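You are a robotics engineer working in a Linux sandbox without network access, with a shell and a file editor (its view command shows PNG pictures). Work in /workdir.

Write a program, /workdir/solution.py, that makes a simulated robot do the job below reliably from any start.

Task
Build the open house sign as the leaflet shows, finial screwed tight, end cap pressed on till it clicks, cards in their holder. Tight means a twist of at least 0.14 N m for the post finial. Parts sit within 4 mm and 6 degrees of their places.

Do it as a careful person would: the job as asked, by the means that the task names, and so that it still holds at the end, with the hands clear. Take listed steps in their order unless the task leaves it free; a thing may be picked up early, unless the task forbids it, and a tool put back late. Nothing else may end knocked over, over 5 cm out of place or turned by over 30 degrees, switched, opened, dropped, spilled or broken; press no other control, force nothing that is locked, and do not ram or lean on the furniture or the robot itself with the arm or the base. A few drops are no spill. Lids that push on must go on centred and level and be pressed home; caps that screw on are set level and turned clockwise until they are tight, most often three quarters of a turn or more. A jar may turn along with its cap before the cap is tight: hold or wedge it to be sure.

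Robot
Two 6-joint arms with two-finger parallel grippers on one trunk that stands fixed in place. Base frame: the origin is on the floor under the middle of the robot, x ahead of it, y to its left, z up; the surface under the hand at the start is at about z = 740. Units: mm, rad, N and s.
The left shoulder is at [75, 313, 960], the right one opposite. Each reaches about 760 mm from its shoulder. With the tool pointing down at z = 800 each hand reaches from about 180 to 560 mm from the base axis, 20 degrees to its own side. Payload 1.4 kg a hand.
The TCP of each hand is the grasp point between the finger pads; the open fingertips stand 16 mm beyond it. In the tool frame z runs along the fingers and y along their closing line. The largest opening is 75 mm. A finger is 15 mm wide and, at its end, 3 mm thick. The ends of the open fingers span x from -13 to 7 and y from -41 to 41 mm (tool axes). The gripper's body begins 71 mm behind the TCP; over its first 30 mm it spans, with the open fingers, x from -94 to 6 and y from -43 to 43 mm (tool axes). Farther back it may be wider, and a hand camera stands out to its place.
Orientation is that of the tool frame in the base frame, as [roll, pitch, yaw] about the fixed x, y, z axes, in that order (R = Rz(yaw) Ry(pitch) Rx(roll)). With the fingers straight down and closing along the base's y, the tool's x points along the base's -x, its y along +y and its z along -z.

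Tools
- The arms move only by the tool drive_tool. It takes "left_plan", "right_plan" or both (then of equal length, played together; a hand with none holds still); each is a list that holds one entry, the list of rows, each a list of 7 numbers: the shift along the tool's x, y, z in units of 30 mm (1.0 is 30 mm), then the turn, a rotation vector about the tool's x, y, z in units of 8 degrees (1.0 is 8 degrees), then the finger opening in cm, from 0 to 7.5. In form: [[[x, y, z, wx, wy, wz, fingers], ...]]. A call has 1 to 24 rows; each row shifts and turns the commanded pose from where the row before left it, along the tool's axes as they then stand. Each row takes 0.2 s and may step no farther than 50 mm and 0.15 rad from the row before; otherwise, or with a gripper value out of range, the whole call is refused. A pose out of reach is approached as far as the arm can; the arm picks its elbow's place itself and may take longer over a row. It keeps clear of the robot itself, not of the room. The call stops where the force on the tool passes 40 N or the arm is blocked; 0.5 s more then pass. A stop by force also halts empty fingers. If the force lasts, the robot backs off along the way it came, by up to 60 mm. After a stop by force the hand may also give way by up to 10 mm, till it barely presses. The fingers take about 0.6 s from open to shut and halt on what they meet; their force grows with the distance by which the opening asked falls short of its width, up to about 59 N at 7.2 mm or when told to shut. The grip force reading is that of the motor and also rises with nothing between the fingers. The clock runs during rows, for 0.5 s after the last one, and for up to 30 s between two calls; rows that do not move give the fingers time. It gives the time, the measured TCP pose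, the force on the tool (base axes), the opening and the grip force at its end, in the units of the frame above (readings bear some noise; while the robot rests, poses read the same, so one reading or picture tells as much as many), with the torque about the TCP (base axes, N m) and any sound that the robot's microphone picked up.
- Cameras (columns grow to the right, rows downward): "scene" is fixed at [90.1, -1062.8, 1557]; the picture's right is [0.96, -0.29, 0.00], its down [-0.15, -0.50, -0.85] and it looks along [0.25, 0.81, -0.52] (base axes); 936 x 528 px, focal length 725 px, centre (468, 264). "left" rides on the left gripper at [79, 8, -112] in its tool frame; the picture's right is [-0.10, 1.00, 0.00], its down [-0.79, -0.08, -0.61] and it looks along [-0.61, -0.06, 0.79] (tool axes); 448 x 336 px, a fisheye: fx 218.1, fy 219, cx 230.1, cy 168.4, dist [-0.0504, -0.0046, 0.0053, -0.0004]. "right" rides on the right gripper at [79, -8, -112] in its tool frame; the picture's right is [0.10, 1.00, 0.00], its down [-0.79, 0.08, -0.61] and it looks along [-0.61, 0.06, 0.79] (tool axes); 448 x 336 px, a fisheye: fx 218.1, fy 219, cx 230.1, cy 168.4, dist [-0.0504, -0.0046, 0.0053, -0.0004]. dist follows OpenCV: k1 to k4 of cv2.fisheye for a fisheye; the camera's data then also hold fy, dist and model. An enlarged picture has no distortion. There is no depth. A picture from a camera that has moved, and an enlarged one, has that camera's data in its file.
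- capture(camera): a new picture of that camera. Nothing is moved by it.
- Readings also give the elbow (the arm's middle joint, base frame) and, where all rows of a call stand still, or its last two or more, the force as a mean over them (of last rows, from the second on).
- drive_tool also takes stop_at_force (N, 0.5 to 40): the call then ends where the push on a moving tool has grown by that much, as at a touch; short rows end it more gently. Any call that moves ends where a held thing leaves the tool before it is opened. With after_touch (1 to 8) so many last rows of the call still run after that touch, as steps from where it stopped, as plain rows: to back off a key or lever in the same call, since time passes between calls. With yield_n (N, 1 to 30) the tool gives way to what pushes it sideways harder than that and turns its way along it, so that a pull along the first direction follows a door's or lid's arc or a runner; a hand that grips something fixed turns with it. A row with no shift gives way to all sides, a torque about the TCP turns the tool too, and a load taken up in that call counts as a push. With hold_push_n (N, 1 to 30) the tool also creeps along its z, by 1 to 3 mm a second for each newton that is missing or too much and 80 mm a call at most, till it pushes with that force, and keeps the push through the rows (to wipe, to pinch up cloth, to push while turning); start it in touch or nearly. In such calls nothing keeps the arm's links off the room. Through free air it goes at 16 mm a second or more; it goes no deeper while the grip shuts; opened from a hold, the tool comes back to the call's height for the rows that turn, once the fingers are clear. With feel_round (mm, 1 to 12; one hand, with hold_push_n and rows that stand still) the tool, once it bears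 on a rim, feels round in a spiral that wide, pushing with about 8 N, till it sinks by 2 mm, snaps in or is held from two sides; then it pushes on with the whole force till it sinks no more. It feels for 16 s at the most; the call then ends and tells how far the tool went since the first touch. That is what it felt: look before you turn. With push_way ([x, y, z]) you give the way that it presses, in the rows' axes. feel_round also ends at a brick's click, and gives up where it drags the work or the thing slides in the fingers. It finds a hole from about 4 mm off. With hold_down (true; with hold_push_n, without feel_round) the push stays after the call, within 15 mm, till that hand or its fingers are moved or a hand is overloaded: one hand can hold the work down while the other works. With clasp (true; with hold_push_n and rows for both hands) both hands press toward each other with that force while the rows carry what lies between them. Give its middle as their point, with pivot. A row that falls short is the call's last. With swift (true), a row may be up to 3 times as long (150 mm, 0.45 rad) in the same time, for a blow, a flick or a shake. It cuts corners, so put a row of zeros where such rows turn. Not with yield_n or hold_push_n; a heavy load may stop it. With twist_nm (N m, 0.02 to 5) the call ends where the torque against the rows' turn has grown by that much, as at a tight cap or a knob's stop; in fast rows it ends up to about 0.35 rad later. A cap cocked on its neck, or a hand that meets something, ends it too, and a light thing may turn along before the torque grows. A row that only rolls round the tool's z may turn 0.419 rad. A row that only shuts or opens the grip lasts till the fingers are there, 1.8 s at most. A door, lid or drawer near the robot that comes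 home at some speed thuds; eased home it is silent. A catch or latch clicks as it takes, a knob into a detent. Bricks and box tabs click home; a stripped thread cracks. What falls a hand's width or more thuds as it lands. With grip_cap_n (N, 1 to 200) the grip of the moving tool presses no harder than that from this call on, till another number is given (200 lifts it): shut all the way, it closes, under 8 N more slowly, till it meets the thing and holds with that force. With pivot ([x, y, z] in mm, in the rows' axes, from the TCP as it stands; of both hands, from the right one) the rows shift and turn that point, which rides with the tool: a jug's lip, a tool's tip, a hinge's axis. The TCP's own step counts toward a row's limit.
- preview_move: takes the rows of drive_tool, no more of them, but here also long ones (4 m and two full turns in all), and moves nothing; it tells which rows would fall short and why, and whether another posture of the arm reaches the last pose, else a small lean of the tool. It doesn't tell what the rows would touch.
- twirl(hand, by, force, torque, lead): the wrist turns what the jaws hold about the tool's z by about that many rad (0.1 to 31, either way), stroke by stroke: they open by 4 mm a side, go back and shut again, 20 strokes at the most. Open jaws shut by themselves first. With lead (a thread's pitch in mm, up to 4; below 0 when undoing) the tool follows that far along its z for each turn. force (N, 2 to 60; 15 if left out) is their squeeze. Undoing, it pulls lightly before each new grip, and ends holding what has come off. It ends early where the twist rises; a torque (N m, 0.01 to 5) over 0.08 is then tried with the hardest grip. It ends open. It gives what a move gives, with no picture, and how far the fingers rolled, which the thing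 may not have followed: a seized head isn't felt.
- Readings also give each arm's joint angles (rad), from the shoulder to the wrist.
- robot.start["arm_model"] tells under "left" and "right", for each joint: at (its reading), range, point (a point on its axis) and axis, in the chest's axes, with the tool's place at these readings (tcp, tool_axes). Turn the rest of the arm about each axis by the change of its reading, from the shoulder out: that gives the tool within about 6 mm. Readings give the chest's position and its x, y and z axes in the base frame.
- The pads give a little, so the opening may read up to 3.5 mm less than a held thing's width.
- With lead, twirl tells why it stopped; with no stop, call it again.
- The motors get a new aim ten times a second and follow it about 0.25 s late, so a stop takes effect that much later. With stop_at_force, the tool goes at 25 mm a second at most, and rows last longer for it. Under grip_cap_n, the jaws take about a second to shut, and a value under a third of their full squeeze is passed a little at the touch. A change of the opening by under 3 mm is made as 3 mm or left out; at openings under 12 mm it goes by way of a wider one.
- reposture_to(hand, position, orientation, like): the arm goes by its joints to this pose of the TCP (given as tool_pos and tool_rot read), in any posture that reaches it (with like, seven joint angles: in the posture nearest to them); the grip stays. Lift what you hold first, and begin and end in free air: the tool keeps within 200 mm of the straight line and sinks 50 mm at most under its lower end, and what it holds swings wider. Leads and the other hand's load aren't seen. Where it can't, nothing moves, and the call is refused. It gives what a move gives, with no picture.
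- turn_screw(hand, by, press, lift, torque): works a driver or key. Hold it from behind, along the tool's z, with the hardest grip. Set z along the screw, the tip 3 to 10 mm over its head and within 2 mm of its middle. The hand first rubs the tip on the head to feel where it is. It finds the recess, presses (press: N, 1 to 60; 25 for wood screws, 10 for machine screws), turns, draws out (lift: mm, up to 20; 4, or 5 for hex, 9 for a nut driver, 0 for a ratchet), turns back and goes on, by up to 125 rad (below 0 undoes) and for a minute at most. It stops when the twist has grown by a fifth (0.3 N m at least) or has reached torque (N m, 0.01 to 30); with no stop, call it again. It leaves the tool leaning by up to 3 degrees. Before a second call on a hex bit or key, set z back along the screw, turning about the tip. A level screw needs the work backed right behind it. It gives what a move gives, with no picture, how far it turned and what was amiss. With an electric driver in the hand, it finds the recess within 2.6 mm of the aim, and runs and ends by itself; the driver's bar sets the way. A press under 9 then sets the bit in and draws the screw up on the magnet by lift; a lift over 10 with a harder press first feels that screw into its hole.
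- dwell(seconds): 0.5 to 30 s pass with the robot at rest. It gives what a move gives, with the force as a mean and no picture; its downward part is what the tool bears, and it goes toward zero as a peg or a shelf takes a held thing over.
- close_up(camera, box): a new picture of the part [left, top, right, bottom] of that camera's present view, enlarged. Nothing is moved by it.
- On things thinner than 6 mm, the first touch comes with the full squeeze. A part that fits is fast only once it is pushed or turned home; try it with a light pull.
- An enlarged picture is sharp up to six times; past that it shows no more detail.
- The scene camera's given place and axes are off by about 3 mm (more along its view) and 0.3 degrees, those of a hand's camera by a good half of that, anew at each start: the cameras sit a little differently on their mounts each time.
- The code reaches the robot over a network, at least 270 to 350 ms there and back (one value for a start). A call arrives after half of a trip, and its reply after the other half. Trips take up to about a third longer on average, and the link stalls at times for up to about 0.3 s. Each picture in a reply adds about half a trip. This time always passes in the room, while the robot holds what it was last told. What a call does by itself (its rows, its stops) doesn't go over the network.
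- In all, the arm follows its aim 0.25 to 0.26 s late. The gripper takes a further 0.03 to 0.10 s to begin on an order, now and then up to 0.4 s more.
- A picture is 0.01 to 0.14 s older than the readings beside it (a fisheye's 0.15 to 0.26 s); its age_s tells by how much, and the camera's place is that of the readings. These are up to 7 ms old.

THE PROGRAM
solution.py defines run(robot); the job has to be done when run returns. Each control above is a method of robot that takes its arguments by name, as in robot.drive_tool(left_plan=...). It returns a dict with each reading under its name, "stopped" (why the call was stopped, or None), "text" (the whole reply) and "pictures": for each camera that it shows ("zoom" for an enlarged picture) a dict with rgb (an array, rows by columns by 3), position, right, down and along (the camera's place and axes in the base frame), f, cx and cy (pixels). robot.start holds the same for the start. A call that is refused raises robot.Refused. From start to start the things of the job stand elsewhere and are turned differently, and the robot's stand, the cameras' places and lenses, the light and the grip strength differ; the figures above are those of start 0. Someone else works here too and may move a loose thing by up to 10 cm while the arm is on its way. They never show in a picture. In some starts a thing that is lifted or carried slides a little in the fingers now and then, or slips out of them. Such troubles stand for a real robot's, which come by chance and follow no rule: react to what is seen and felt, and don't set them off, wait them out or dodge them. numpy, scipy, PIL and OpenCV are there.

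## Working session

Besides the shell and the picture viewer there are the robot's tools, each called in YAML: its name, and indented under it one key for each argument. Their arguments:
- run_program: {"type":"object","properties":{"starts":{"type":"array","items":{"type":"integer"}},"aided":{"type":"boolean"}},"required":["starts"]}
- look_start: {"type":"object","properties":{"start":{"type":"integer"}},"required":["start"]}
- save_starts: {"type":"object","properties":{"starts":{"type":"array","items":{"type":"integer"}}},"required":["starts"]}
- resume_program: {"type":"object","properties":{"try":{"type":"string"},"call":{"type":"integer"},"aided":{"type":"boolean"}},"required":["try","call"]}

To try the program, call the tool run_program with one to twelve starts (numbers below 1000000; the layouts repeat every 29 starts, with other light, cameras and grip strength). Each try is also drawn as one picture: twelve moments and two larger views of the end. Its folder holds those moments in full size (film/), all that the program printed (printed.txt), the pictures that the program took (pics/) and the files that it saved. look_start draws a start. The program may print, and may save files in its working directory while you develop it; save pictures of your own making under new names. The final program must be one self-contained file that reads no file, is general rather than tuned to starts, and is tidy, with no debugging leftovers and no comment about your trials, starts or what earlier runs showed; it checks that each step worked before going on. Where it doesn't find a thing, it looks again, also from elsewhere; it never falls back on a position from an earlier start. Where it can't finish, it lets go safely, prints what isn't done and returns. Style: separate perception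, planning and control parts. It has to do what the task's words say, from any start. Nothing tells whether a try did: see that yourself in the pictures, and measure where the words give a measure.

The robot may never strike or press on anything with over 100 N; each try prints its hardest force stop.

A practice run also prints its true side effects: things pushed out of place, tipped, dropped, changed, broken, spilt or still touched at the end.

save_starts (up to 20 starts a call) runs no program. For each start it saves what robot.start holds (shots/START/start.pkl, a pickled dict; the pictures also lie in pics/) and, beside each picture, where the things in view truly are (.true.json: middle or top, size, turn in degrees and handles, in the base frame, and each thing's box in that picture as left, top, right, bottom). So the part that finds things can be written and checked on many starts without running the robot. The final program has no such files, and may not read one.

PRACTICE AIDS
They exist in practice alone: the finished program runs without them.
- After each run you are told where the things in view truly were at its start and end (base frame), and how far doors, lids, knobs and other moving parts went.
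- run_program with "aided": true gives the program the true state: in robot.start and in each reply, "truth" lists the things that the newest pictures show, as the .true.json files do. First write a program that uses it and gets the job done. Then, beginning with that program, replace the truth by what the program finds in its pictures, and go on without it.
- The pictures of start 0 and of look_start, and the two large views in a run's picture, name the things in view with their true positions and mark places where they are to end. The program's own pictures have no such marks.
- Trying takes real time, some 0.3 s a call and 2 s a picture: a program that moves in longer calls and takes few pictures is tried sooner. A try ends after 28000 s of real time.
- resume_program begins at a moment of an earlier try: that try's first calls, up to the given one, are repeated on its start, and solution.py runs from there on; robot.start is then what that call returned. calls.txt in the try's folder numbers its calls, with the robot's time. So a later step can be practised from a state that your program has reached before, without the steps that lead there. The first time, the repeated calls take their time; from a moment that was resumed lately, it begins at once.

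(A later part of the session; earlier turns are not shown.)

run_program:
  starts: [348,349,350,351,352,353,354,355,356,357,358,359]

```text
start 348: the program ran to its end; ended at 1924 s after 1119 calls; force stops 0; side effects: none; picture: runs/063_start348/film.png
truly, at the start (base frame, mm): sign post middle [294.0, 145.0, 754.0], turned -76.0 degrees; sign arm middle [341.0, -114.0, 754.0], turned -79.0 degrees; brass locking peg middle [603.0, -143.0, 760.0], turned 43.0 degrees; hanging sign panel middle [500.0, 253.0, 806.0], turned -104.0 degrees; rider strip middle [466.0, 288.0, 764.0], turned -104.0 degrees; card holder middle [449.0, -250.0, 754.0], turned 50.0 degrees; sales card pack middle [659.0, 284.0, 765.0], turned 125.0 degrees; arm end cap middle [270.0, -227.0, 749.0], turned -50.0 degrees; post finial middle [242.0, -68.0, 755.0], turned -176.0 degrees; sign base middle [470.0, -25.0, 768.0], turned -90.0 degrees; sign parts rack middle [460.0, 263.0, 749.0], turned -104.0 degrees
truly, at the end (base frame, mm): sign post middle [496.0, 57.0, 858.0], turned 90.0 degrees; sign arm middle [495.0, -27.0, 908.0], turned 90.0 degrees; brass locking peg middle [496.0, 82.0, 919.0], turned 10.0 degrees; hanging sign panel middle [495.0, -42.0, 863.0], turned -91.0 degrees; rider strip middle [495.0, -43.0, 929.0], turned -90.0 degrees; card holder middle [432.0, 34.0, 771.0], turned 90.0 degrees; sales card pack middle [431.0, 35.0, 786.0], turned 89.0 degrees; arm end cap middle [494.0, -152.0, 903.0], turned -179.0 degrees; post finial middle [496.0, 56.0, 973.0], turned -172.0 degrees
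The sign is built.

start 349: the program ran to its end; ended at 1797 s after 1017 calls; force stops 0; side effects: none; picture: runs/063_start349/film.png
truly, at the start (base frame, mm): sign post middle [395.0, 77.0, 754.0], turned -85.0 degrees; sign arm middle [326.0, -295.0, 754.0], turned -92.0 degrees; brass locking peg middle [332.0, -122.0, 760.0], turned 149.0 degrees; hanging sign panel middle [607.0, 99.0, 806.0], turned -83.0 degrees; rider strip middle [562.0, 120.0, 764.0], turned -83.0 degrees; card holder middle [390.0, -526.0, 754.0], turned 82.0 degrees; sales card pack middle [607.0, -115.0, 765.0], turned 46.0 degrees; arm end cap middle [449.0, -359.0, 749.0], turned 95.0 degrees; post finial middle [558.0, -358.0, 755.0], turned 155.0 degrees; sign base middle [470.0, -175.0, 768.0], turned -90.0 degrees
truly, at the end (base frame, mm): sign post middle [495.0, -91.0, 858.0], turned 90.0 degrees; sign arm middle [494.0, -176.0, 908.0], turned 90.0 degrees; brass locking peg middle [495.0, -66.0, 919.0], turned 152.0 degrees; hanging sign panel middle [494.0, -190.0, 863.0], turned -90.0 degrees; rider strip middle [494.0, -194.0, 929.0], turned -91.0 degrees; card holder middle [431.0, -115.0, 771.0], turned 91.0 degrees; sales card pack middle [432.0, -115.0, 786.0], turned -89.0 degrees; arm end cap middle [492.0, -301.0, 903.0], turned -4.0 degrees; post finial middle [495.0, -92.0, 973.0], turned 165.0 degrees
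truly, parts that move: back door lever turns from 0 (shut) to 40 (open) degrees: -0 at the start, -0 to -0 on the way, -0 at the end
The sign is built.

start 350: the program ran to its end; ended at 1981 s after 1103 calls; force stops 0; side effects: none; picture: runs/063_start350/film.png
truly, at the start (base frame, mm): sign post middle [326.0, 30.0, 754.0], turned -89.0 degrees; sign arm middle [377.0, -297.0, 754.0], turned -92.0 degrees; brass locking peg middle [591.0, -171.0, 760.0], turned -18.0 degrees; hanging sign panel middle [498.0, 202.0, 806.0], turned -58.0 degrees; rider strip middle [448.0, 202.0, 764.0], turned -58.0 degrees; card holder middle [530.0, -337.0, 754.0], turned 94.0 degrees; sales card pack middle [286.0, -137.0, 765.0], turned -83.0 degrees; arm end cap middle [442.0, -439.0, 749.0], turned 175.0 degrees; post finial middle [295.0, -342.0, 755.0], turned -139.0 degrees; sign base middle [470.0, -125.0, 768.0], turned -90.0 degrees; sign parts rack middle [462.0, 180.0, 749.0], turned -58.0 degrees
truly, at the end (base frame, mm): sign post middle [520.0, -50.0, 858.0], turned -105.0 degrees; sign arm middle [498.0, -133.0, 908.0], turned 75.0 degrees; brass locking peg middle [526.0, -28.0, 919.0], turned -117.0 degrees; hanging sign panel middle [494.0, -148.0, 863.0], turned -104.0 degrees; rider strip middle [494.0, -148.0, 929.0], turned -105.0 degrees; card holder middle [451.0, -57.0, 771.0], turned 75.0 degrees; sales card pack middle [451.0, -56.0, 786.0], turned -105.0 degrees; arm end cap middle [465.0, -254.0, 904.0], turned 165.0 degrees; post finial middle [520.0, -51.0, 973.0], turned -155.0 degrees
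truly, parts that move: back door lever turns from 0 (shut) to 40 (open) degrees: -0 at the start, -0 to -0 on the way, -0 at the end
At the peg: a move was stopped: stopped in row 6 (left hand): the held thing left the tool; the commanded pose is now the measured one.
The sign is built.

start 351: the program ran to its end; ended at 1832 s after 1042 calls; force stops 0; side effects: none; picture: runs/063_start351/film.png
truly, at the start (base frame, mm): sign post middle [308.0, 115.0, 754.0], turned -76.0 degrees; sign arm middle [335.0, -188.0, 754.0], turned -94.0 degrees; brass locking peg middle [498.0, 385.0, 760.0], turned 124.0 degrees; hanging sign panel middle [496.0, 221.0, 806.0], turned -78.0 degrees; rider strip middle [450.0, 238.0, 764.0], turned -78.0 degrees; card holder middle [267.0, -99.0, 754.0], turned -95.0 degrees; sales card pack middle [651.0, 265.0, 765.0], turned 27.0 degrees; arm end cap middle [572.0, -108.0, 749.0], turned -145.0 degrees; post finial middle [535.0, -233.0, 755.0], turned -61.0 degrees; sign base middle [470.0, -25.0, 768.0], turned -90.0 degrees; sign parts rack middle [455.0, 212.0, 749.0], turned -78.0 degrees
truly, at the end (base frame, mm): sign post middle [495.0, 59.0, 858.0], turned 90.0 degrees; sign arm middle [495.0, -28.0, 908.0], turned 90.0 degrees; brass locking peg middle [495.0, 81.0, 919.0], turned 75.0 degrees; hanging sign panel middle [496.0, -44.0, 863.0], turned -90.0 degrees; rider strip middle [495.0, -46.0, 929.0], turned -90.0 degrees; card holder middle [431.0, 34.0, 771.0], turned -90.0 degrees; sales card pack middle [431.0, 33.0, 786.0], turned -90.0 degrees; arm end cap middle [495.0, -153.0, 904.0], turned -4.0 degrees; post finial middle [495.0, 58.0, 974.0], turned -27.0 degrees
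The sign is built.

start 352: the program ran to its end; ended at 2064 s after 1140 calls; force stops 0; side effects: none; picture: runs/063_start352/film.png
truly, at the start (base frame, mm): sign post middle [293.0, 71.0, 754.0], turned -59.0 degrees; sign arm middle [339.0, -243.0, 754.0], turned -96.0 degrees; brass locking peg middle [634.0, -91.0, 760.0], turned -130.0 degrees; hanging sign panel middle [542.0, 219.0, 806.0], turned -82.0 degrees; rider strip middle [497.0, 238.0, 764.0], turned -82.0 degrees; card holder middle [269.0, -182.0, 754.0], turned -110.0 degrees; sales card pack middle [640.0, 17.0, 765.0], turned 137.0 degrees; arm end cap middle [401.0, -251.0, 749.0], turned 6.0 degrees; post finial middle [248.0, -82.0, 755.0], turned 154.0 degrees; sign base middle [470.0, -75.0, 768.0], turned -90.0 degrees; sign parts rack middle [501.0, 213.0, 749.0], turned -82.0 degrees
truly, at the end (base frame, mm): sign post middle [520.0, 0.0, 858.0], turned -100.0 degrees; sign arm middle [506.0, -84.0, 908.0], turned 83.0 degrees; brass locking peg middle [524.0, 24.0, 919.0], turned -41.0 degrees; hanging sign panel middle [503.0, -97.0, 863.0], turned -100.0 degrees; rider strip middle [503.0, -99.0, 929.0], turned -100.0 degrees; card holder middle [454.0, -12.0, 771.0], turned -100.0 degrees; sales card pack middle [455.0, -12.0, 786.0], turned 80.0 degrees; arm end cap middle [484.0, -207.0, 904.0], turned 169.0 degrees; post finial middle [520.0, -1.0, 973.0], turned 60.0 degrees
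At the base: the sign isn't where it was.
At the peg: the peg isn't seen in the hand as it was taken.
The sign is built.

start 353: the program ran to its end; ended at 2023 s after 1205 calls; force stops 0; side effects: none; picture: runs/063_start353/film.png
truly, at the start (base frame, mm): sign post middle [327.0, 95.0, 754.0], turned -82.0 degrees; sign arm middle [386.0, -201.0, 754.0], turned -93.0 degrees; brass locking peg middle [321.0, 241.0, 760.0], turned -56.0 degrees; hanging sign panel middle [547.0, 242.0, 806.0], turned -87.0 degrees; rider strip middle [503.0, 265.0, 764.0], turned -87.0 degrees; card holder middle [567.0, -302.0, 754.0], turned 23.0 degrees; sales card pack middle [661.0, 243.0, 765.0], turned 174.0 degrees; arm end cap middle [450.0, -274.0, 749.0], turned -93.0 degrees; post finial middle [301.0, -283.0, 755.0], turned -136.0 degrees; sign parts rack middle [505.0, 239.0, 749.0], turned -87.0 degrees; sign base middle [520.0, -75.0, 768.0], turned -90.0 degrees
truly, at the end (base frame, mm): sign post middle [513.0, 7.0, 858.0], turned 85.0 degrees; sign arm middle [504.0, -78.0, 908.0], turned 87.0 degrees; brass locking peg middle [515.0, 31.0, 919.0], turned -166.0 degrees; hanging sign panel middle [502.0, -94.0, 863.0], turned -96.0 degrees; rider strip middle [502.0, -95.0, 929.0], turned -96.0 degrees; card holder middle [447.0, -11.0, 771.0], turned 84.0 degrees; sales card pack middle [447.0, -12.0, 786.0], turned 84.0 degrees; arm end cap middle [491.0, -202.0, 904.0], turned 176.0 degrees; post finial middle [512.0, 6.0, 973.0], turned 127.0 degrees
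At the peg: a move was stopped: stopped in row 5 (left hand): the held thing left the tool; the commanded pose is now the measured one.
The sign is built.

start 354: the program ran to its end; ended at 2353 s after 1316 calls; force stops 0; side effects: none; picture: runs/063_start354/film.png
truly, at the start (base frame, mm): sign post middle [310.0, 19.0, 754.0], turned -120.0 degrees; sign arm middle [352.0, -331.0, 754.0], turned -87.0 degrees; brass locking peg middle [610.0, -145.0, 760.0], turned 31.0 degrees; hanging sign panel middle [624.0, 126.0, 806.0], turned -75.0 degrees; rider strip middle [577.0, 140.0, 764.0], turned -75.0 degrees; card holder middle [515.0, -479.0, 754.0], turned -99.0 degrees; sales card pack middle [704.0, -115.0, 765.0], turned 145.0 degrees; arm end cap middle [510.0, -379.0, 749.0], turned -50.0 degrees; post finial middle [244.0, -293.0, 755.0], turned -132.0 degrees; sign base middle [470.0, -175.0, 768.0], turned -90.0 degrees; sign parts rack middle [584.0, 115.0, 749.0], turned -75.0 degrees
truly, at the end (base frame, mm): sign post middle [495.0, -91.0, 858.0], turned 90.0 degrees; sign arm middle [496.0, -178.0, 908.0], turned 90.0 degrees; brass locking peg middle [495.0, -69.0, 919.0], turned 70.0 degrees; hanging sign panel middle [496.0, -193.0, 863.0], turned -90.0 degrees; rider strip middle [496.0, -196.0, 929.0], turned -89.0 degrees; card holder middle [432.0, -115.0, 771.0], turned 90.0 degrees; sales card pack middle [432.0, -114.0, 786.0], turned -90.0 degrees; arm end cap middle [498.0, -303.0, 904.0], turned 180.0 degrees; post finial middle [495.0, -92.0, 973.0], turned 160.0 degrees
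truly, parts that move: back door lever turns from 0 (shut) to 40 (open) degrees: -0 at the start, -0 to -0 on the way, -0 at the end
At the cap: the cap isn't where it should lie.
At the holder: the holder doesn't go home.
The sign is built.

start 355: the program ran to its end; ended at 1975 s after 1087 calls; force stops 0; side effects: none; picture: runs/063_start355/film.png
truly, at the start (base frame, mm): sign post middle [290.0, 144.0, 754.0], turned -91.0 degrees; sign arm middle [358.0, -130.0, 754.0], turned -82.0 degrees; brass locking peg middle [296.0, 321.0, 760.0], turned 55.0 degrees; hanging sign panel middle [468.0, 267.0, 806.0], turned -97.0 degrees; rider strip middle [429.0, 298.0, 764.0], turned -97.0 degrees; card holder middle [496.0, -323.0, 754.0], turned 78.0 degrees; sales card pack middle [658.0, 108.0, 765.0], turned 18.0 degrees; arm end cap middle [596.0, -40.0, 749.0], turned 20.0 degrees; post finial middle [609.0, -171.0, 755.0], turned 164.0 degrees; sign parts rack middle [426.0, 272.0, 749.0], turned -97.0 degrees; sign base middle [470.0, 25.0, 768.0], turned -90.0 degrees
truly, at the end (base frame, mm): sign post middle [495.0, 109.0, 858.0], turned 90.0 degrees; sign arm middle [495.0, 23.0, 908.0], turned 90.0 degrees; brass locking peg middle [495.0, 132.0, 919.0], turned 50.0 degrees; hanging sign panel middle [495.0, 8.0, 863.0], turned -91.0 degrees; rider strip middle [495.0, 6.0, 929.0], turned -90.0 degrees; card holder middle [430.0, 84.0, 771.0], turned 90.0 degrees; sales card pack middle [430.0, 85.0, 786.0], turned -90.0 degrees; arm end cap middle [495.0, -102.0, 904.0], turned 179.0 degrees; post finial middle [495.0, 108.0, 973.0], turned 124.0 degrees
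The sign is built.

start 356: the program ran to its end; ended at 2021 s after 1139 calls; force stops 0; side effects: none; picture: runs/063_start356/film.png
truly, at the start (base frame, mm): sign post middle [328.0, 100.0, 754.0], turned -72.0 degrees; sign arm middle [349.0, -169.0, 754.0], turned -84.0 degrees; brass locking peg middle [583.0, 28.0, 760.0], turned -94.0 degrees; hanging sign panel middle [548.0, 203.0, 806.0], turned -119.0 degrees; rider strip middle [524.0, 246.0, 764.0], turned -119.0 degrees; card holder middle [362.0, -406.0, 754.0], turned -134.0 degrees; sales card pack middle [346.0, 304.0, 765.0], turned 57.0 degrees; arm end cap middle [243.0, -260.0, 749.0], turned 163.0 degrees; post finial middle [407.0, -328.0, 755.0], turned -83.0 degrees; sign base middle [470.0, -75.0, 768.0], turned -90.0 degrees; sign parts rack middle [512.0, 223.0, 749.0], turned -119.0 degrees; sign leaflet middle [666.0, -314.0, 873.0], turned -86.0 degrees
truly, at the end (base frame, mm): sign post middle [495.0, 9.0, 858.0], turned -90.0 degrees; sign arm middle [496.0, -77.0, 908.0], turned 91.0 degrees; brass locking peg middle [495.0, 32.0, 919.0], turned -56.0 degrees; hanging sign panel middle [496.0, -92.0, 863.0], turned -89.0 degrees; rider strip middle [496.0, -95.0, 929.0], turned -89.0 degrees; card holder middle [431.0, -16.0, 771.0], turned -90.0 degrees; sales card pack middle [431.0, -15.0, 786.0], turned -89.0 degrees; arm end cap middle [497.0, -202.0, 904.0], turned 1.0 degrees; post finial middle [495.0, 7.0, 973.0], turned 154.0 degrees
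At the holder: a move was stopped: stopped in row 9 (right hand): the held thing left the tool; the commanded pose is now the measured one.
At the holder: a move was stopped: stopped in row 9 (left hand): the held thing left the tool; the commanded pose is now the measured one.
The sign is built.

start 357: the program ran to its end; ended at 2650 s after 1493 calls; force stops 0; side effects: none; picture: runs/063_start357/film.png
truly, at the start (base frame, mm): sign post middle [387.0, 138.0, 754.0], turned -96.0 degrees; sign arm middle [393.0, -191.0, 754.0], turned -81.0 degrees; brass locking peg middle [451.0, -114.0, 760.0], turned -161.0 degrees; hanging sign panel middle [616.0, 225.0, 806.0], turned -89.0 degrees; rider strip middle [573.0, 250.0, 764.0], turned -89.0 degrees; card holder middle [697.0, 48.0, 754.0], turned -122.0 degrees; sales card pack middle [468.0, 87.0, 765.0], turned 73.0 degrees; arm end cap middle [680.0, -139.0, 749.0], turned 170.0 degrees; post finial middle [476.0, -239.0, 755.0], turned -162.0 degrees; sign base middle [570.0, -25.0, 768.0], turned -90.0 degrees
truly, at the end (base frame, mm): sign post middle [583.0, 57.0, 858.0], turned 85.0 degrees; sign arm middle [574.0, -27.0, 908.0], turned 84.0 degrees; brass locking peg middle [585.0, 82.0, 919.0], turned 90.0 degrees; hanging sign panel middle [572.0, -44.0, 863.0], turned -95.0 degrees; rider strip middle [573.0, -46.0, 929.0], turned -96.0 degrees; card holder middle [517.0, 39.0, 771.0], turned 85.0 degrees; sales card pack middle [518.0, 39.0, 786.0], turned 85.0 degrees; arm end cap middle [562.0, -152.0, 903.0], turned -3.0 degrees; post finial middle [583.0, 56.0, 973.0], turned -119.0 degrees
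At the holder: a move was stopped: stopped in row 5 (left hand): the held thing left the tool; the commanded pose is now the measured one.
At the post: the post has slid in the hand.
The sign is built.

start 358: the program ran to its end; ended at 1015 s after 544 calls; force stops 0; side effects: none; picture: runs/063_start358/film.png
truly, at the start (base frame, mm): sign post middle [309.0, 113.0, 754.0], turned -84.0 degrees; sign arm middle [287.0, -129.0, 754.0], turned -62.0 degrees; brass locking peg middle [534.0, 163.0, 760.0], turned 63.0 degrees; hanging sign panel middle [473.0, 172.0, 806.0], turned -83.0 degrees; rider strip middle [428.0, 193.0, 764.0], turned -83.0 degrees; card holder middle [608.0, -280.0, 754.0], turned 97.0 degrees; sales card pack middle [552.0, 308.0, 765.0], turned 148.0 degrees; arm end cap middle [413.0, -376.0, 749.0], turned 137.0 degrees; post finial middle [607.0, -69.0, 755.0], turned -8.0 degrees; sign parts rack middle [432.0, 167.0, 749.0], turned -83.0 degrees; sign base middle [470.0, -75.0, 768.0], turned -90.0 degrees
truly, at the end (base frame, mm): sign post middle [495.0, 9.0, 858.0], turned 90.0 degrees; sign arm middle [495.0, -75.0, 908.0], turned 90.0 degrees; brass locking peg middle [606.0, 42.0, 747.0], turned 48.0 degrees; hanging sign panel middle [473.0, 172.0, 806.0], turned -83.0 degrees; rider strip middle [428.0, 193.0, 764.0], turned -83.0 degrees; card holder middle [608.0, -280.0, 754.0], turned 97.0 degrees; sales card pack middle [552.0, 308.0, 765.0], turned 148.0 degrees; arm end cap middle [413.0, -376.0, 749.0], turned 137.0 degrees; post finial middle [339.0, -49.0, 755.0], turned 18.0 degrees
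At the post: the post isn't where it should lie.
At the post: a move was stopped: stopped in row 5 (left hand): the held thing left the tool; the commanded pose is now the measured one.
At the peg: a move was stopped: stopped in row 11 (left hand): the held thing left the tool; the commanded pose is now the measured one.
At the peg: no way is found to bring the peg to its place.
At the peg: no way is found to bring the peg to its place.
At the peg: no way is found to bring the peg to its place.
At the peg: no way is found to bring the peg to its place.
At the peg: no way is found to bring the peg to its place.
At the peg: no way is found to bring the peg to its place.
At the peg: no way is found to bring the peg to its place.
Not done: peg, panel, cap, rider, finial, holder, cards.

start 359: the program ran to its end; ended at 1997 s after 1111 calls; force stops 0; side effects: none; picture: runs/063_start359/film.png
truly, at the start (base frame, mm): sign post middle [315.0, 91.0, 754.0], turned -82.0 degrees; sign arm middle [407.0, -109.0, 754.0], turned -99.0 degrees; brass locking peg middle [618.0, 272.0, 760.0], turned 75.0 degrees; hanging sign panel middle [550.0, 301.0, 806.0], turned -83.0 degrees; rider strip middle [506.0, 322.0, 764.0], turned -83.0 degrees; card holder middle [617.0, -326.0, 754.0], turned 92.0 degrees; sales card pack middle [542.0, 207.0, 765.0], turned -178.0 degrees; arm end cap middle [536.0, -415.0, 749.0], turned 96.0 degrees; post finial middle [619.0, -187.0, 755.0], turned -1.0 degrees; sign parts rack middle [509.0, 296.0, 749.0], turned -83.0 degrees; sign base middle [520.0, 25.0, 768.0], turned -90.0 degrees
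truly, at the end (base frame, mm): sign post middle [545.0, 109.0, 858.0], turned 90.0 degrees; sign arm middle [546.0, 24.0, 908.0], turned 90.0 degrees; brass locking peg middle [544.0, 134.0, 919.0], turned 34.0 degrees; hanging sign panel middle [547.0, 8.0, 863.0], turned -89.0 degrees; rider strip middle [547.0, 6.0, 929.0], turned -89.0 degrees; card holder middle [481.0, 84.0, 771.0], turned 90.0 degrees; sales card pack middle [482.0, 84.0, 786.0], turned 90.0 degrees; arm end cap middle [548.0, -101.0, 903.0], turned -1.0 degrees; post finial middle [545.0, 108.0, 973.0], turned -138.0 degrees
The sign is built.
```

View /workdir/runs/063_start358/film.png

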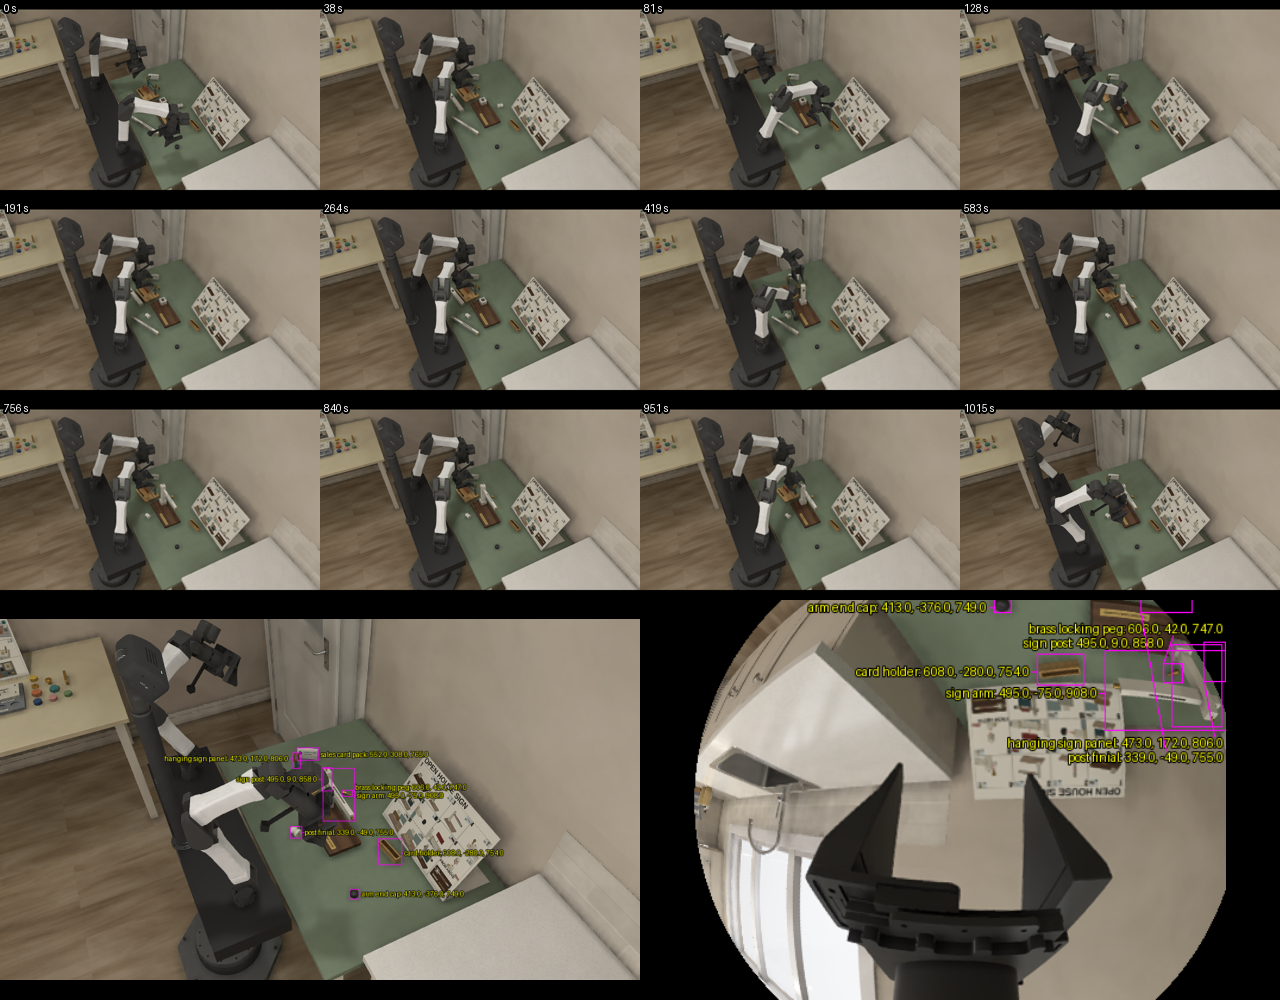

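```bash
cd /workdir && cat exp/cp.py && sed -n 1,384p src/55_grasp.py
```

```text
import sys,pickle,glob,re,os; sys.path.insert(0,'/workdir')
import solution as S
from solution import *
class R0:
    class Refused(Exception): pass
def load(run,call):
    return restore(Worker,R0(),f'/workdir/runs/{run}/cp_{call}.pkl')
import json
from PIL import Image
def pic(run,call):
    calls=[int(l.split()[0]) for l in open(f'/workdir/runs/{run}/calls.txt') if 'capture' in l or 'close_up' in l]
    fs=sorted(glob.glob(f'/workdir/runs/{run}/pics/*.png'),key=lambda f:int(os.path.basename(f).split('_')[0]))
    f=fs[len(fs)-len(calls)+calls.index(call)]
    return {**json.load(open(f[:-3]+'json')),'rgb':np.array(Image.open(f).convert('RGB'))}
def show(B,views,names,out='/workdir/v/a.png',sc=.6):
    cv2.imwrite(out,cv2.resize(np.hstack([overlay(B,v,names) for v in views])[...,::-1],None,fx=sc,fy=sc,interpolation=cv2.INTER_AREA))
def views_at(w,run,call,cams):
    return [w.eyes.view_of(c,Picture(pic(run,call+k),np.median(w.eyes.tones[c],0))) for k,c in enumerate(cams)]
def last_views(w,run,call):
    kinds={int(l.split()[0]):l.split()[3] for l in open(f'/workdir/runs/{run}/calls.txt') if l.split()[0].isdigit()}
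    out=[]
    while kinds[call] in('capture','close_up'):
        d=pic(run,call); c=min(('scene',*SIDES),key=lambda c:norm(w.belief[c+' camera'][:3,3]-d['position']))
        out.insert(0,w.eyes.view_of(c,Picture(d,np.median(w.eyes.tones[c],0)))); call-=1
    return out
def pose_arms(w,run,calls):
    """sets the joints from whole pictures: calls={side:call}"""
    st=S.DEV['start']
    for side,c in calls.items():
        arm=Kinematics(side,st); mount=inv(arm.tool(arm.angles(st[f'{side}_joint angles'])))@camera_pose(st['pictures'][side])
        w.belief.q[side]=arm.solve(camera_pose(pic(run,c))@inv(mount))[0]; w.belief.gap[side]=75; w.belief.put(side,pose(),spread(1.5,.4),side+' arm')
    w.belief.follow_joints()
def case(run,n):
    w=load(run,min(int(f.split('_')[-1][:-4]) for f in glob.glob(f'/workdir/runs/{run}/cp_*')))
    name,b,vs=pickle.load(open(f'/workdir/runs/{run}/case_{n}.pkl','rb')); views=[]
    for s,f in b.pop('arms').items(): w.belief.arms[s].flaws=f
    vars(w.belief).update(b)
    for c,d in vs:
        p=Picture.__new__(Picture); vars(p).update(d,rgb=cv2.imdecode(d['rgb'],1).astype('f4')); views.append(w.eyes.view_of(c.split()[0],p))
    return w,name,views
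# ======================================================================================
# Planning: grasps, and the way of a part from where it lies to its seat
# ======================================================================================

APPROACH = 40.0   # the hand comes up to a grasp, and leaves it, along its fingers from this far
LIFT = 25.0       # a part is lifted off, and set down from, this high
STANDOFF = 15.0   # a part is lined up this far before its first touch
RUN_UP = 8.0      # and a shoving fingertip this far
OPEN_TO_TAKE, OPEN_TO_LEAVE = 14.0, 9.0
RASH = 24.0       # a take of higher risk may well leave the part worse off


@dataclass
class Grasps:
    """Tool poses in a part's frame, each with the part's width between the fingers and a cost."""

    tools: np.ndarray
    widths: np.ndarray
    costs: np.ndarray

    def __getitem__(self, which):
        which = np.atleast_1d(which)
        return Grasps(self.tools[which], self.widths[which], self.costs[which])

    def __len__(self):
        return len(self.tools)

    def repeated(self, turns):
        return Grasps((turns[:, None] @ self.tools).reshape(-1, 4, 4), np.tile(self.widths, len(turns)),
                      np.tile(self.costs, len(turns)))

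    def choice(self, more_costs, count):
        """Indices of up to so many cheap and unlike grasps."""
        costs, chosen = self.costs + more_costs, []
        while len(chosen) < count and np.isfinite(costs).any():
            chosen.append(costs.argmin())
            unlike = (self.tools - self.tools[chosen[-1]]) / (0.4, 0.4, 0.4, 25)
            costs = costs + 2 * np.exp(-(unlike ** 2).sum((1, 2)))
            costs[chosen[-1]] = np.inf
        return np.array(chosen, int)


@dataclass
class Move:
    """What is to be done next for a part: 'take', 'shove', 'sidestep', 'place', 'hand over' or 'set down'."""

    kind: str
    cost: float
    part: np.ndarray = None  # the part's pose; of a sidestep, the base's
    side: str = None         # the hand that takes it
    grasp: Grasps = None
    gap: float = None
    risk: float = np.inf     # of a take: its own share of the cost
    tool: np.ndarray = None  # of a shove: the tool's pose at the first touch, and its step from there
    step: np.ndarray = None
    held: str = None         # of a hold on the sign: the part that is held


@functools.cache
def grasps_of(name):
    part, rows = PARTS[name], []
    space = Space([(part.shape, pose())])
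    for middle, line, width, cost in part.pinches:
        across = np.cross(line, Y if line[0] else X)
        for side, depth in itertools.product((1, -1), (0, 5, 9)):
            along = rot(np.arange(0, 360, 10)[:, None] * DEG * line) @ across
            axes = np.stack(np.broadcast_arrays(np.cross(side * line, along), side * line, along), -1)
            tools = pose(middle - depth * along, axes)
            rows += [(tool, width, cost + (depth / 8) ** 2 + 3 * np.exp(-clear))
                     for tool, clear in zip(tools, space.of_hand(tools, width + OPEN_TO_TAKE)) if clear > 0]
    return Grasps(*map(np.array, zip(*rows)))


def reach_cost(room):
    return np.where(room > 0, 6 * np.exp(-np.abs(room) / 0.1), np.inf)


def sweep_costs(arm, space, widths, stations, slack=0.0):
    """The costs of passing stations, each (array of tool poses, opening beyond the width); inf if barred."""
    shape = stations[0][0].shape[:-2]
    widths = np.broadcast_to(widths, shape).ravel()
    alive, room, clear, last = np.arange(len(widths)), np.inf, AMPLE, None
    for tools, extra in stations:
        tools = tools.reshape(-1, 4, 4)[alive]
        q, room_here = arm.solve(tools)
        room = np.minimum(room, room_here) * (1 if last is None else np.abs(q - last).max(1) < 1.2)
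        clear = np.where(room > 0, clear, -1.0)
        for width in np.unique(widths[alive]):
            which = (clear > 0) & (widths[alive] == width)
            clear[which] = np.minimum(clear[which], space.of_hand(tools[which], min(width + extra, WIDEST)) + slack)
        clear[clear > 0] = np.minimum(clear[clear > 0], space.of_limbs(arm.frames(q[clear > 0])) + slack)
        alive, room, last, clear = (values[clear > 0] for values in (alive, room, q, clear))
    costs = np.full(len(widths), np.inf)
    swaying = np.min([space.of_hand(tools.reshape(-1, 4, 4)[alive], 20, 0.17) for tools, _ in stations[::3]], 0)
    costs[alive] = reach_cost(room) + 4 * np.exp(-clear / 2) + 0.25 * np.maximum(-swaying, 0)
    if arm.shunned:
        q = arm.solve(stations[0][0].reshape(-1, 4, 4)[alive])[0]
        costs[alive] += 3 * np.exp(-(norm(q[:, None] - arm.shunned) / 0.45) ** 2).sum(1) ** 2
    return costs.reshape(shape)


def strain_costs(arm, tools, way):
    """Grows with the levers at which a push along a way acts on the soft wrist joints."""
    frames = arm.frames(arm.solve(tools)[0])
    levers = [dot(np.cross((tools - frames[j])[..., :3, 3], way), frames[j][..., :3, arm.AXES[j]]) for j in (3, 4, 5)]
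    return norm(np.stack(levers, -1)) / 20


def wedge_costs(arm, tools, point, way):
    """Grows with the sideways force that the arm's bending makes of a drag at a point; it may jam a sliding part."""
    force = np.linalg.inv(arm.compliance(arm.solve(tools)[0], point) + 0.15 * np.eye(3)) @ way
    return 6 * (norm(np.cross(force, way)) / (force @ way)) ** 2


def plan_hold(name, arms, scenes, more_costs, slack=0.0):
    """The grasp of a part on the sign that suits all scenes (poses of things); more_costs rates grasps for an arm."""
    grasps = grasps_of(name).repeated(PARTS[name].turns[:None if PARTS[name].round else 1])
    moves = [Move("take", np.inf, held=name)]
    for side, arm in arms.items():
        costs = more_costs(arm, grasps)
        for poses in scenes:
            stations = [(poses[name] @ grasps.tools @ pose(-step * Z), OPEN_TO_TAKE) for step in (0, APPROACH / 2, APPROACH)]
            costs = costs + sweep_costs(arm, Space(surroundings(poses, name)), grasps.widths, stations, slack)
        k = costs.argmin()
        moves.append(Move("take", costs[k], scenes[0][name], side, grasps[k], grasps.widths[k] + OPEN_TO_TAKE, held=name))
    return cheapest(moves)


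def plan_brace(arms, poses, point, way):
    """The grasp of the post that best takes up a push."""
    def strain(arm, grasps):
        tools = poses["post"] @ grasps.tools
        return strain_costs(arm, tools, way) + norm(np.cross(tools[:, :3, 3] - point, way)) / 12

    moves = {slack: plan_hold("post", arms, [poses], strain, slack) for slack in (0, 2, 4)}
    return moves[min(moves, key=lambda slack: moves[slack].cost + 3 * slack)]


def plan_regrasp(name, arms, poses):
    """The grasp by which a part that is near its seat is best brought home."""
    def strain(arm, grasps):
        return grasps.costs + (name == "cap") * strain_costs(arm, poses[name] @ grasps.tools, way)

    host = poses[PARTS[name].host]
    way = host[:3, :3] @ PARTS[name].way
    home = shifted(poses[name], way * (way @ (host @ PARTS[name].seat - poses[name])[:3, 3]))
    return plan_hold(name, arms, [poses, {**poses, name: home}], strain, slack=1.5)


def plan_stroke(name, arms, poses):
    """A grasp from which a hand can turn an upright round part far clockwise, and that angle; a level hand rocks it least."""
    grasps, step, best = grasps_of(name), 10 * DEG, (Move("take", np.inf), 0.0)
    grasps = grasps[grasps.costs < 1.5]
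    parts = poses[name] @ pose(axes=axis_turns(2, -step * np.arange(36)))
    tools = parts[:, None] @ grasps.tools
    for side, arm in arms.items():
        stations = [(tools @ pose(-back * Z), OPEN_TO_TAKE) for back in (0, APPROACH)]
        costs, q = sweep_costs(arm, Space(surroundings(poses, name)), grasps.widths, stations), arm.solve(tools)[0]
        costs[np.abs(q - np.roll(q, 1, 0)).max(-1) > 0.4] = np.inf
        for count in range(1, 16):
            costs = np.maximum(costs, np.roll(costs, -1, 0))
            total = costs + 2 * grasps.costs + 3 * grasps.tools[:, 2, 2] ** 2 + 40 / count
            at, k = np.unravel_index(total.argmin(), total.shape)
            if total[at, k] < best[0].cost:
                best = Move("take", total[at, k], parts[at], side, grasps[k], grasps.widths[k] + OPEN_TO_TAKE), count * step
    return best


class Routes:
    """The ways by which the hands can bring one part to its seat, among things at given poses."""

    CHANGE_COST = 6.0
    TRIED = 40

    def __init__(self, name, arms, poses, crowd=(), slack=0.0):
        """The part is not set down among the crowd; slack is taken off the usual margins."""
        self.name, self.part, self.arms, self.poses, self.slack = name, PARTS[name], arms, poses, slack
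        self.space = Space(surroundings(poses, name))
        self.neighbours = Space([thing for thing in (*surroundings(poses, name), *crowd) if thing is not TABLE])
        self.onward = functools.cache(self.onward)
        self.depots = functools.cache(self.depots)

    def among(self, poses):
        """The like routes, with things at other poses."""
        return Routes(self.name, self.arms, poses, slack=self.slack)

    def inland(self, spots):
        """How far spots are from the table's open edges."""
        x, y, _ = apply(inv(self.poses["bench"]), spots).T
        return np.minimum(TABLE_FRONT + y, TABLE_END - np.abs(x))

    def taking(self, side, grasps, parts, slack=0.0):
        """The costs (poses by grasps) of taking the part from, or setting it down at, given poses."""
        tools = parts[..., None, :, :] @ grasps.tools
        stations = [(tools, OPEN_TO_TAKE), (tools @ pose(-APPROACH * Z), OPEN_TO_TAKE), (shifted(tools, LIFT * Z), 0)]
        return sweep_costs(self.arms[side], self.space, grasps.widths, stations, self.slack + slack)

    def shuts_freely(self, tool, grasp, extra):
        """Whether fingers that are open by an extra width meet nothing as they shut, nor the part as it turns between them."""
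        gaps = np.minimum(grasp.widths[0] + np.arange(0, extra, 15), WIDEST)
        return (self.neighbours.clearance(tool @ inv(grasp.tools), part_skin(self.name))[0] > -2
                and all(self.space.of_hand(tool[None], gap)[0] > -self.slack - 1 for gap in gaps))

    def takes(self, side, skewed):
        """For each grasp, the best move that takes the part from where it is.

        In a skewed grasp the fingers come askew, and the part turns into line as they shut. Only at a
        thin wall may they lean far.
        """
        grasps, at = grasps_of(self.name), self.poses[self.name]
        middle = apply(at, self.part.shape.middle)
        outward = np.cross(unit((middle - self.arms[side].origin) * (1, 1, 0)), Z)
        in_rack = apply(at, self.part.shape.vertices)[:, 2].min() > TABLE_TOP + 2.5
        skews = [(0, 0)]
        if skewed and (in_rack or self.part.round):
            skews += [(0, 4)] if in_rack else [(0, 8), (0, 16)]
        elif skewed:
            skews = [*itertools.product((0, -15, 15, -30, 30, -42, 42), (0, 8))]
            skews += [(0, lean) for lean in range(20, 46, 3)] * (self.name == "holder")
        moves, whole = [Move("take", np.inf)] * len(grasps), Space(surroundings(self.poses))
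        for yaw, lean in skews:
            parts = turned(turned(at, yaw * DEG * Z, middle), lean * DEG * outward, middle) @ self.part.turns
            tools = parts[:, None] @ grasps.tools
            pivot = (0, 0, lean / 4 if lean < 20 else 12, 1)
            tools[..., :3, 3] += (((at @ self.part.turns)[:, None] @ grasps.tools - tools) @ pivot)[..., :3]
            extra = OPEN_TO_TAKE + abs(yaw) + (lean if lean < 20 else 6)
            stations = [(tools, extra), (tools @ pose(-APPROACH * Z), extra), (shifted(tools, LIFT * Z), extra)]
            space = whole if yaw or lean >= 20 else self.space
            costs = sweep_costs(self.arms[side], space, grasps.widths, stations, self.slack) + abs(yaw) / 6 + lean / 3
            costs[:, np.where(grasps.widths > 6, lean >= 20, yaw != 0 or lean == 8)] = np.inf
            for turn, k in np.argwhere(np.isfinite(costs)) if yaw else ():
                if costs[turn, k] < moves[k].cost and not self.shuts_freely(tools[turn, k], grasps[k], extra):
                    costs[turn, k] = np.inf
            for k, turn in enumerate(costs.argmin(0)):
                if costs[turn, k] < moves[k].cost:
                    moves[k] = Move("take", costs[turn, k], tools[turn, k] @ inv(grasps.tools[k]), side, grasps[k],
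                                    min(grasps.widths[k] + extra, WIDEST))
        return moves

    def places(self, side, grasps, slack=0.0):
        host = self.poses[self.part.host]
        back = -host[:3, :3] @ self.part.way
        seats = host @ self.part.seat @ self.part.turns
        tools = shifted(seats, self.part.spare * back)[:, None] @ grasps.tools
        way_in = np.linspace(self.part.travel + STANDOFF - self.part.spare, 0, 2 + int(self.part.travel / 40))
        stations = [(shifted(tools, step * back), 0) for step in way_in]
        stations += [(tools @ pose(-step * Z), OPEN_TO_LEAVE) for step in (0, APPROACH / 3, APPROACH)]
        costs = sweep_costs(self.arms[side], self.space, grasps.widths, stations, self.slack + slack)
        nose, eyes = apply(seats[0], self.part.noses[0]), (tools @ (*CAMERA_SPOT, 1))[..., :3]
        if back[2] > 0.9:  # the hand's own camera should look down into the mouth
            costs += 8 * np.maximum(0.35 - unit(eyes - nose)[..., 2], 0)
            costs += 6 * is_hidden(nose + (self.part.travel + 8) * back, eyes, surroundings(self.poses, self.name))
        if self.name == "cap":
            costs += strain_costs(self.arms[side], tools, back)
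        if self.name == "panel":
            costs += wedge_costs(self.arms[side], tools, nose, back)
        return [Move("place", costs[turn, k], seats[turn]) for k, turn in enumerate(costs.argmin(0))]

    def hand_overs(self, side, grasps, changes):
        other = OTHER[side]
        takers = self.onward(other, changes)
        takers = takers[takers.choice(0, self.TRIED)]
        random = np.random.default_rng(0)
        parts = pose(random.uniform((330, -90, 900), (440, 90, 1080), (900, 3)),
                     Rotation.random(900, random).as_matrix()) @ pose(-self.part.shape.middle)
        parts = parts[self.space.clearance(parts, part_skin(self.name)) >= AMPLE]
        risks = 8 * np.exp(-self.inland(apply(parts, [self.part.shape.middle])[:, 0]) / 45)

        def meeting_costs(hand, held):
            tools = parts[:, None] @ held.tools
            stations = [(tools @ pose(-step * Z), 2 * OPEN_TO_TAKE) for step in (0, APPROACH)]
            return sweep_costs(self.arms[hand], self.space, held.widths, stations, -15)

        giving, taking, moves = meeting_costs(side, grasps), meeting_costs(other, takers) + takers.costs, []
        for k, tool in enumerate(grasps.tools):
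            giver = Space(hand_bodies(tool, grasps.widths[k]) + hand_bodies(tool, grasps.widths[k] + OPEN_TO_TAKE)[:2])
            clear = np.full(len(takers), AMPLE)
            for width, extra in itertools.product(np.unique(takers.widths), (0, OPEN_TO_TAKE)):
                which = takers.widths == width
                clear[which] = np.minimum(clear[which], giver.of_hand(takers.tools[which], min(width + extra, WIDEST)))
            costs = (giving[:, k] + risks)[:, None] + taking + np.where(clear > 2, 6 * np.exp(-np.abs(clear) / 5), np.inf)
            moves.append(self.first_free_meeting(side, grasps[k], takers, parts, costs, len(grasps) == 1))
        return moves

    def first_free_meeting(self, side, grasp, takers, parts, costs, at_hand):
        """The cheapest of the meetings (poses by takers) at which the two arms keep clear of each other.

        If the meeting is at hand, the taker's whole way to it is looked for.
        """
        giver, taker = self.arms[side], self.arms[OTHER[side]]
        for at in np.argsort(costs.min(1, initial=np.inf))[:16 if at_hand else 6]:
            if not np.isfinite(costs[at]).any():
                break
            k = costs[at].argmin()
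            bodies = giver.bodies(giver.solve(parts[at] @ grasp.tools[0])[0], grasp.widths[0])
            q = taker.solve(parts[at] @ takers.tools[k] @ pose(np.outer((0, -APPROACH), Z)))[0]
            if min(*Space(bodies).of_limbs(taker.frames(q)), *Space(bodies[:len(LIMBS)]).of_arm(taker, q, WIDEST)) > 12:
                things = bodies + surroundings({**self.poses, self.name: parts[at]})
                if not at_hand or find_path(taker, Space(things), WIDEST, None, PARKED[OTHER[side]], q[1], SEARCHES[1:3]):
                    return Move("hand over", costs[at, k] + self.CHANGE_COST, parts[at], OTHER[side], takers[k],
                                min(takers.widths[k] + OPEN_TO_TAKE, WIDEST))
        return Move("hand over", np.inf)

    def free_poses(self, lying):
        """Slides and turns of a pose to the roomiest spots of the table, and the room there."""
        spots = np.array([(x, y, 0) for x in range(260, 570, 25) for y in range(-400, 401, 25)])
        spots = spots[self.inland(spots) > 85]
        parts = pose(spots[:, None], rot(np.arange(0, 360, 20)[:, None] * DEG * Z)) @ lying
        clear = self.neighbours.clearance(parts.reshape(-1, 4, 4), part_skin(self.name), 20.0).reshape(parts.shape[:2])
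        merit, chosen = np.median(clear, 1) - 0.06 * norm(spots - (340, 0, 0)), []
        for _ in range(6):
            chosen.append(merit.argmax())
            merit[norm(spots - spots[chosen[-1]]) < 70] = -np.inf
        return parts[chosen][clear[chosen] > 0], clear[chosen][clear[chosen] > 0]

    def forms(self, grasps, rest):
        """Those equal forms of grasps that keep the hand off the table at a resting part, and the grasp of each."""
        forms = grasps.repeated(self.part.turns[:1 if abs(rest[2, 2]) > 0.99 else None])
        free = np.flatnonzero(Space([TABLE]).of_hand(resting(self.name, rest) @ forms.tools, 40) > -self.slack - 2)
        return forms[free], free % len(grasps)

    def depots(self, way, changes):
        """Free poses on the table in one of the part's rests, each with the cost of getting from there to the seat."""
        rest = self.part.rests[way]
        parts, clear = self.free_poses(resting(self.name, rest))
        costs = np.full(len(parts), np.inf)
        for side in SIDES:
            takers = self.forms(self.onward(side, changes), rest)[0]
            takers = takers[Space([TABLE]).of_hand(resting(self.name, rest) @ takers.tools, 40) > 0.5]
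            takers = takers[takers.choice(0, self.TRIED)]
            costs = np.minimum(costs, (self.taking(side, takers, parts) + takers.costs).min(1, initial=np.inf))
        costs += self.part.steady[way] + 2 - 2 * clear / AMPLE
        return parts[np.isfinite(costs)], costs[np.isfinite(costs)]

    def set_downs_at(self, side, grasps, rest, parts, onward, slack):
        (forms, owners), moves = self.forms(grasps, rest), [Move("set down", np.inf)] * len(grasps)
        costs = self.taking(side, forms, parts, slack).T + onward + self.CHANGE_COST
        for tool, k, row in zip(forms.tools, owners, costs):
            if row.min(initial=np.inf) < moves[k].cost:
                moves[k] = Move("set down", row.min(), parts[row.argmin()] @ tool @ inv(grasps.tools[k]))
        return moves

    def set_downs(self, side, grasps, changes, slack=0.0):
        options = [self.set_downs_at(side, grasps, self.part.rests[way], *self.depots(way, changes), slack)
                   for way in range(len(self.part.steady))]
        return [cheapest(moves) for moves in zip(*options)]

    def any_set_down(self, side, grasp):
        """A move that lays the part anywhere on the table, if need be with the fingers straight down."""
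        for rest in (*self.part.rests[not self.part.steady:], INVERTED @ grasp.tools[0, :3, :3].T):
            move = self.set_downs_at(side, grasp, rest, self.free_poses(resting(self.name, rest))[0], 0, 2.0)[0]
            if np.isfinite(move.cost):
                break
        return move

    def from_hand(self, side, grasps, changes, slack=0.0):
        """For each grasp, the best next move, with at most so many changes of grasp to come."""
        options = [self.places(side, grasps, slack)]
        if changes and len(grasps) and not self.part.round:
            options.append(self.hand_overs(side, grasps, changes - 1))
        if changes and len(grasps) and self.part.steady:
            options.append(self.set_downs(side, grasps, changes - 1, slack))
        return [cheapest(moves) for moves in zip(*options)]

    def onward(self, side, changes):
        """The grasps from which a hand gets the part to its seat, with their whole costs."""
        grasps = grasps_of(self.name)
        if changes:
            grasps = grasps[grasps.choice(0, 2 * self.TRIED)]
        costs = grasps.costs + [move.cost for move in self.from_hand(side, grasps, changes)]
        return Grasps(grasps.tools, grasps.widths, costs)[np.isfinite(costs)]

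    def best_take(self, sequel, skewed, count=None):
        """The best move that takes the part up; sequel gives the moves that would follow grasps."""
        grasps, moves = grasps_of(self.name), [Move("take", np.inf)]
        for side in SIDES:
            takes = self.takes(side, skewed)
            costs = np.array([move.cost for move in takes])
            chosen, risks = grasps.choice(costs, count) if count else np.flatnonzero(np.isfinite(costs)), costs + grasps.costs
            if len(chosen):
                moves += [replace(takes[k], cost=risks[k] + then.cost, risk=risks[k])
                          for k, then in zip(chosen, sequel(side, grasps[chosen]))]
        return cheapest(moves)
```

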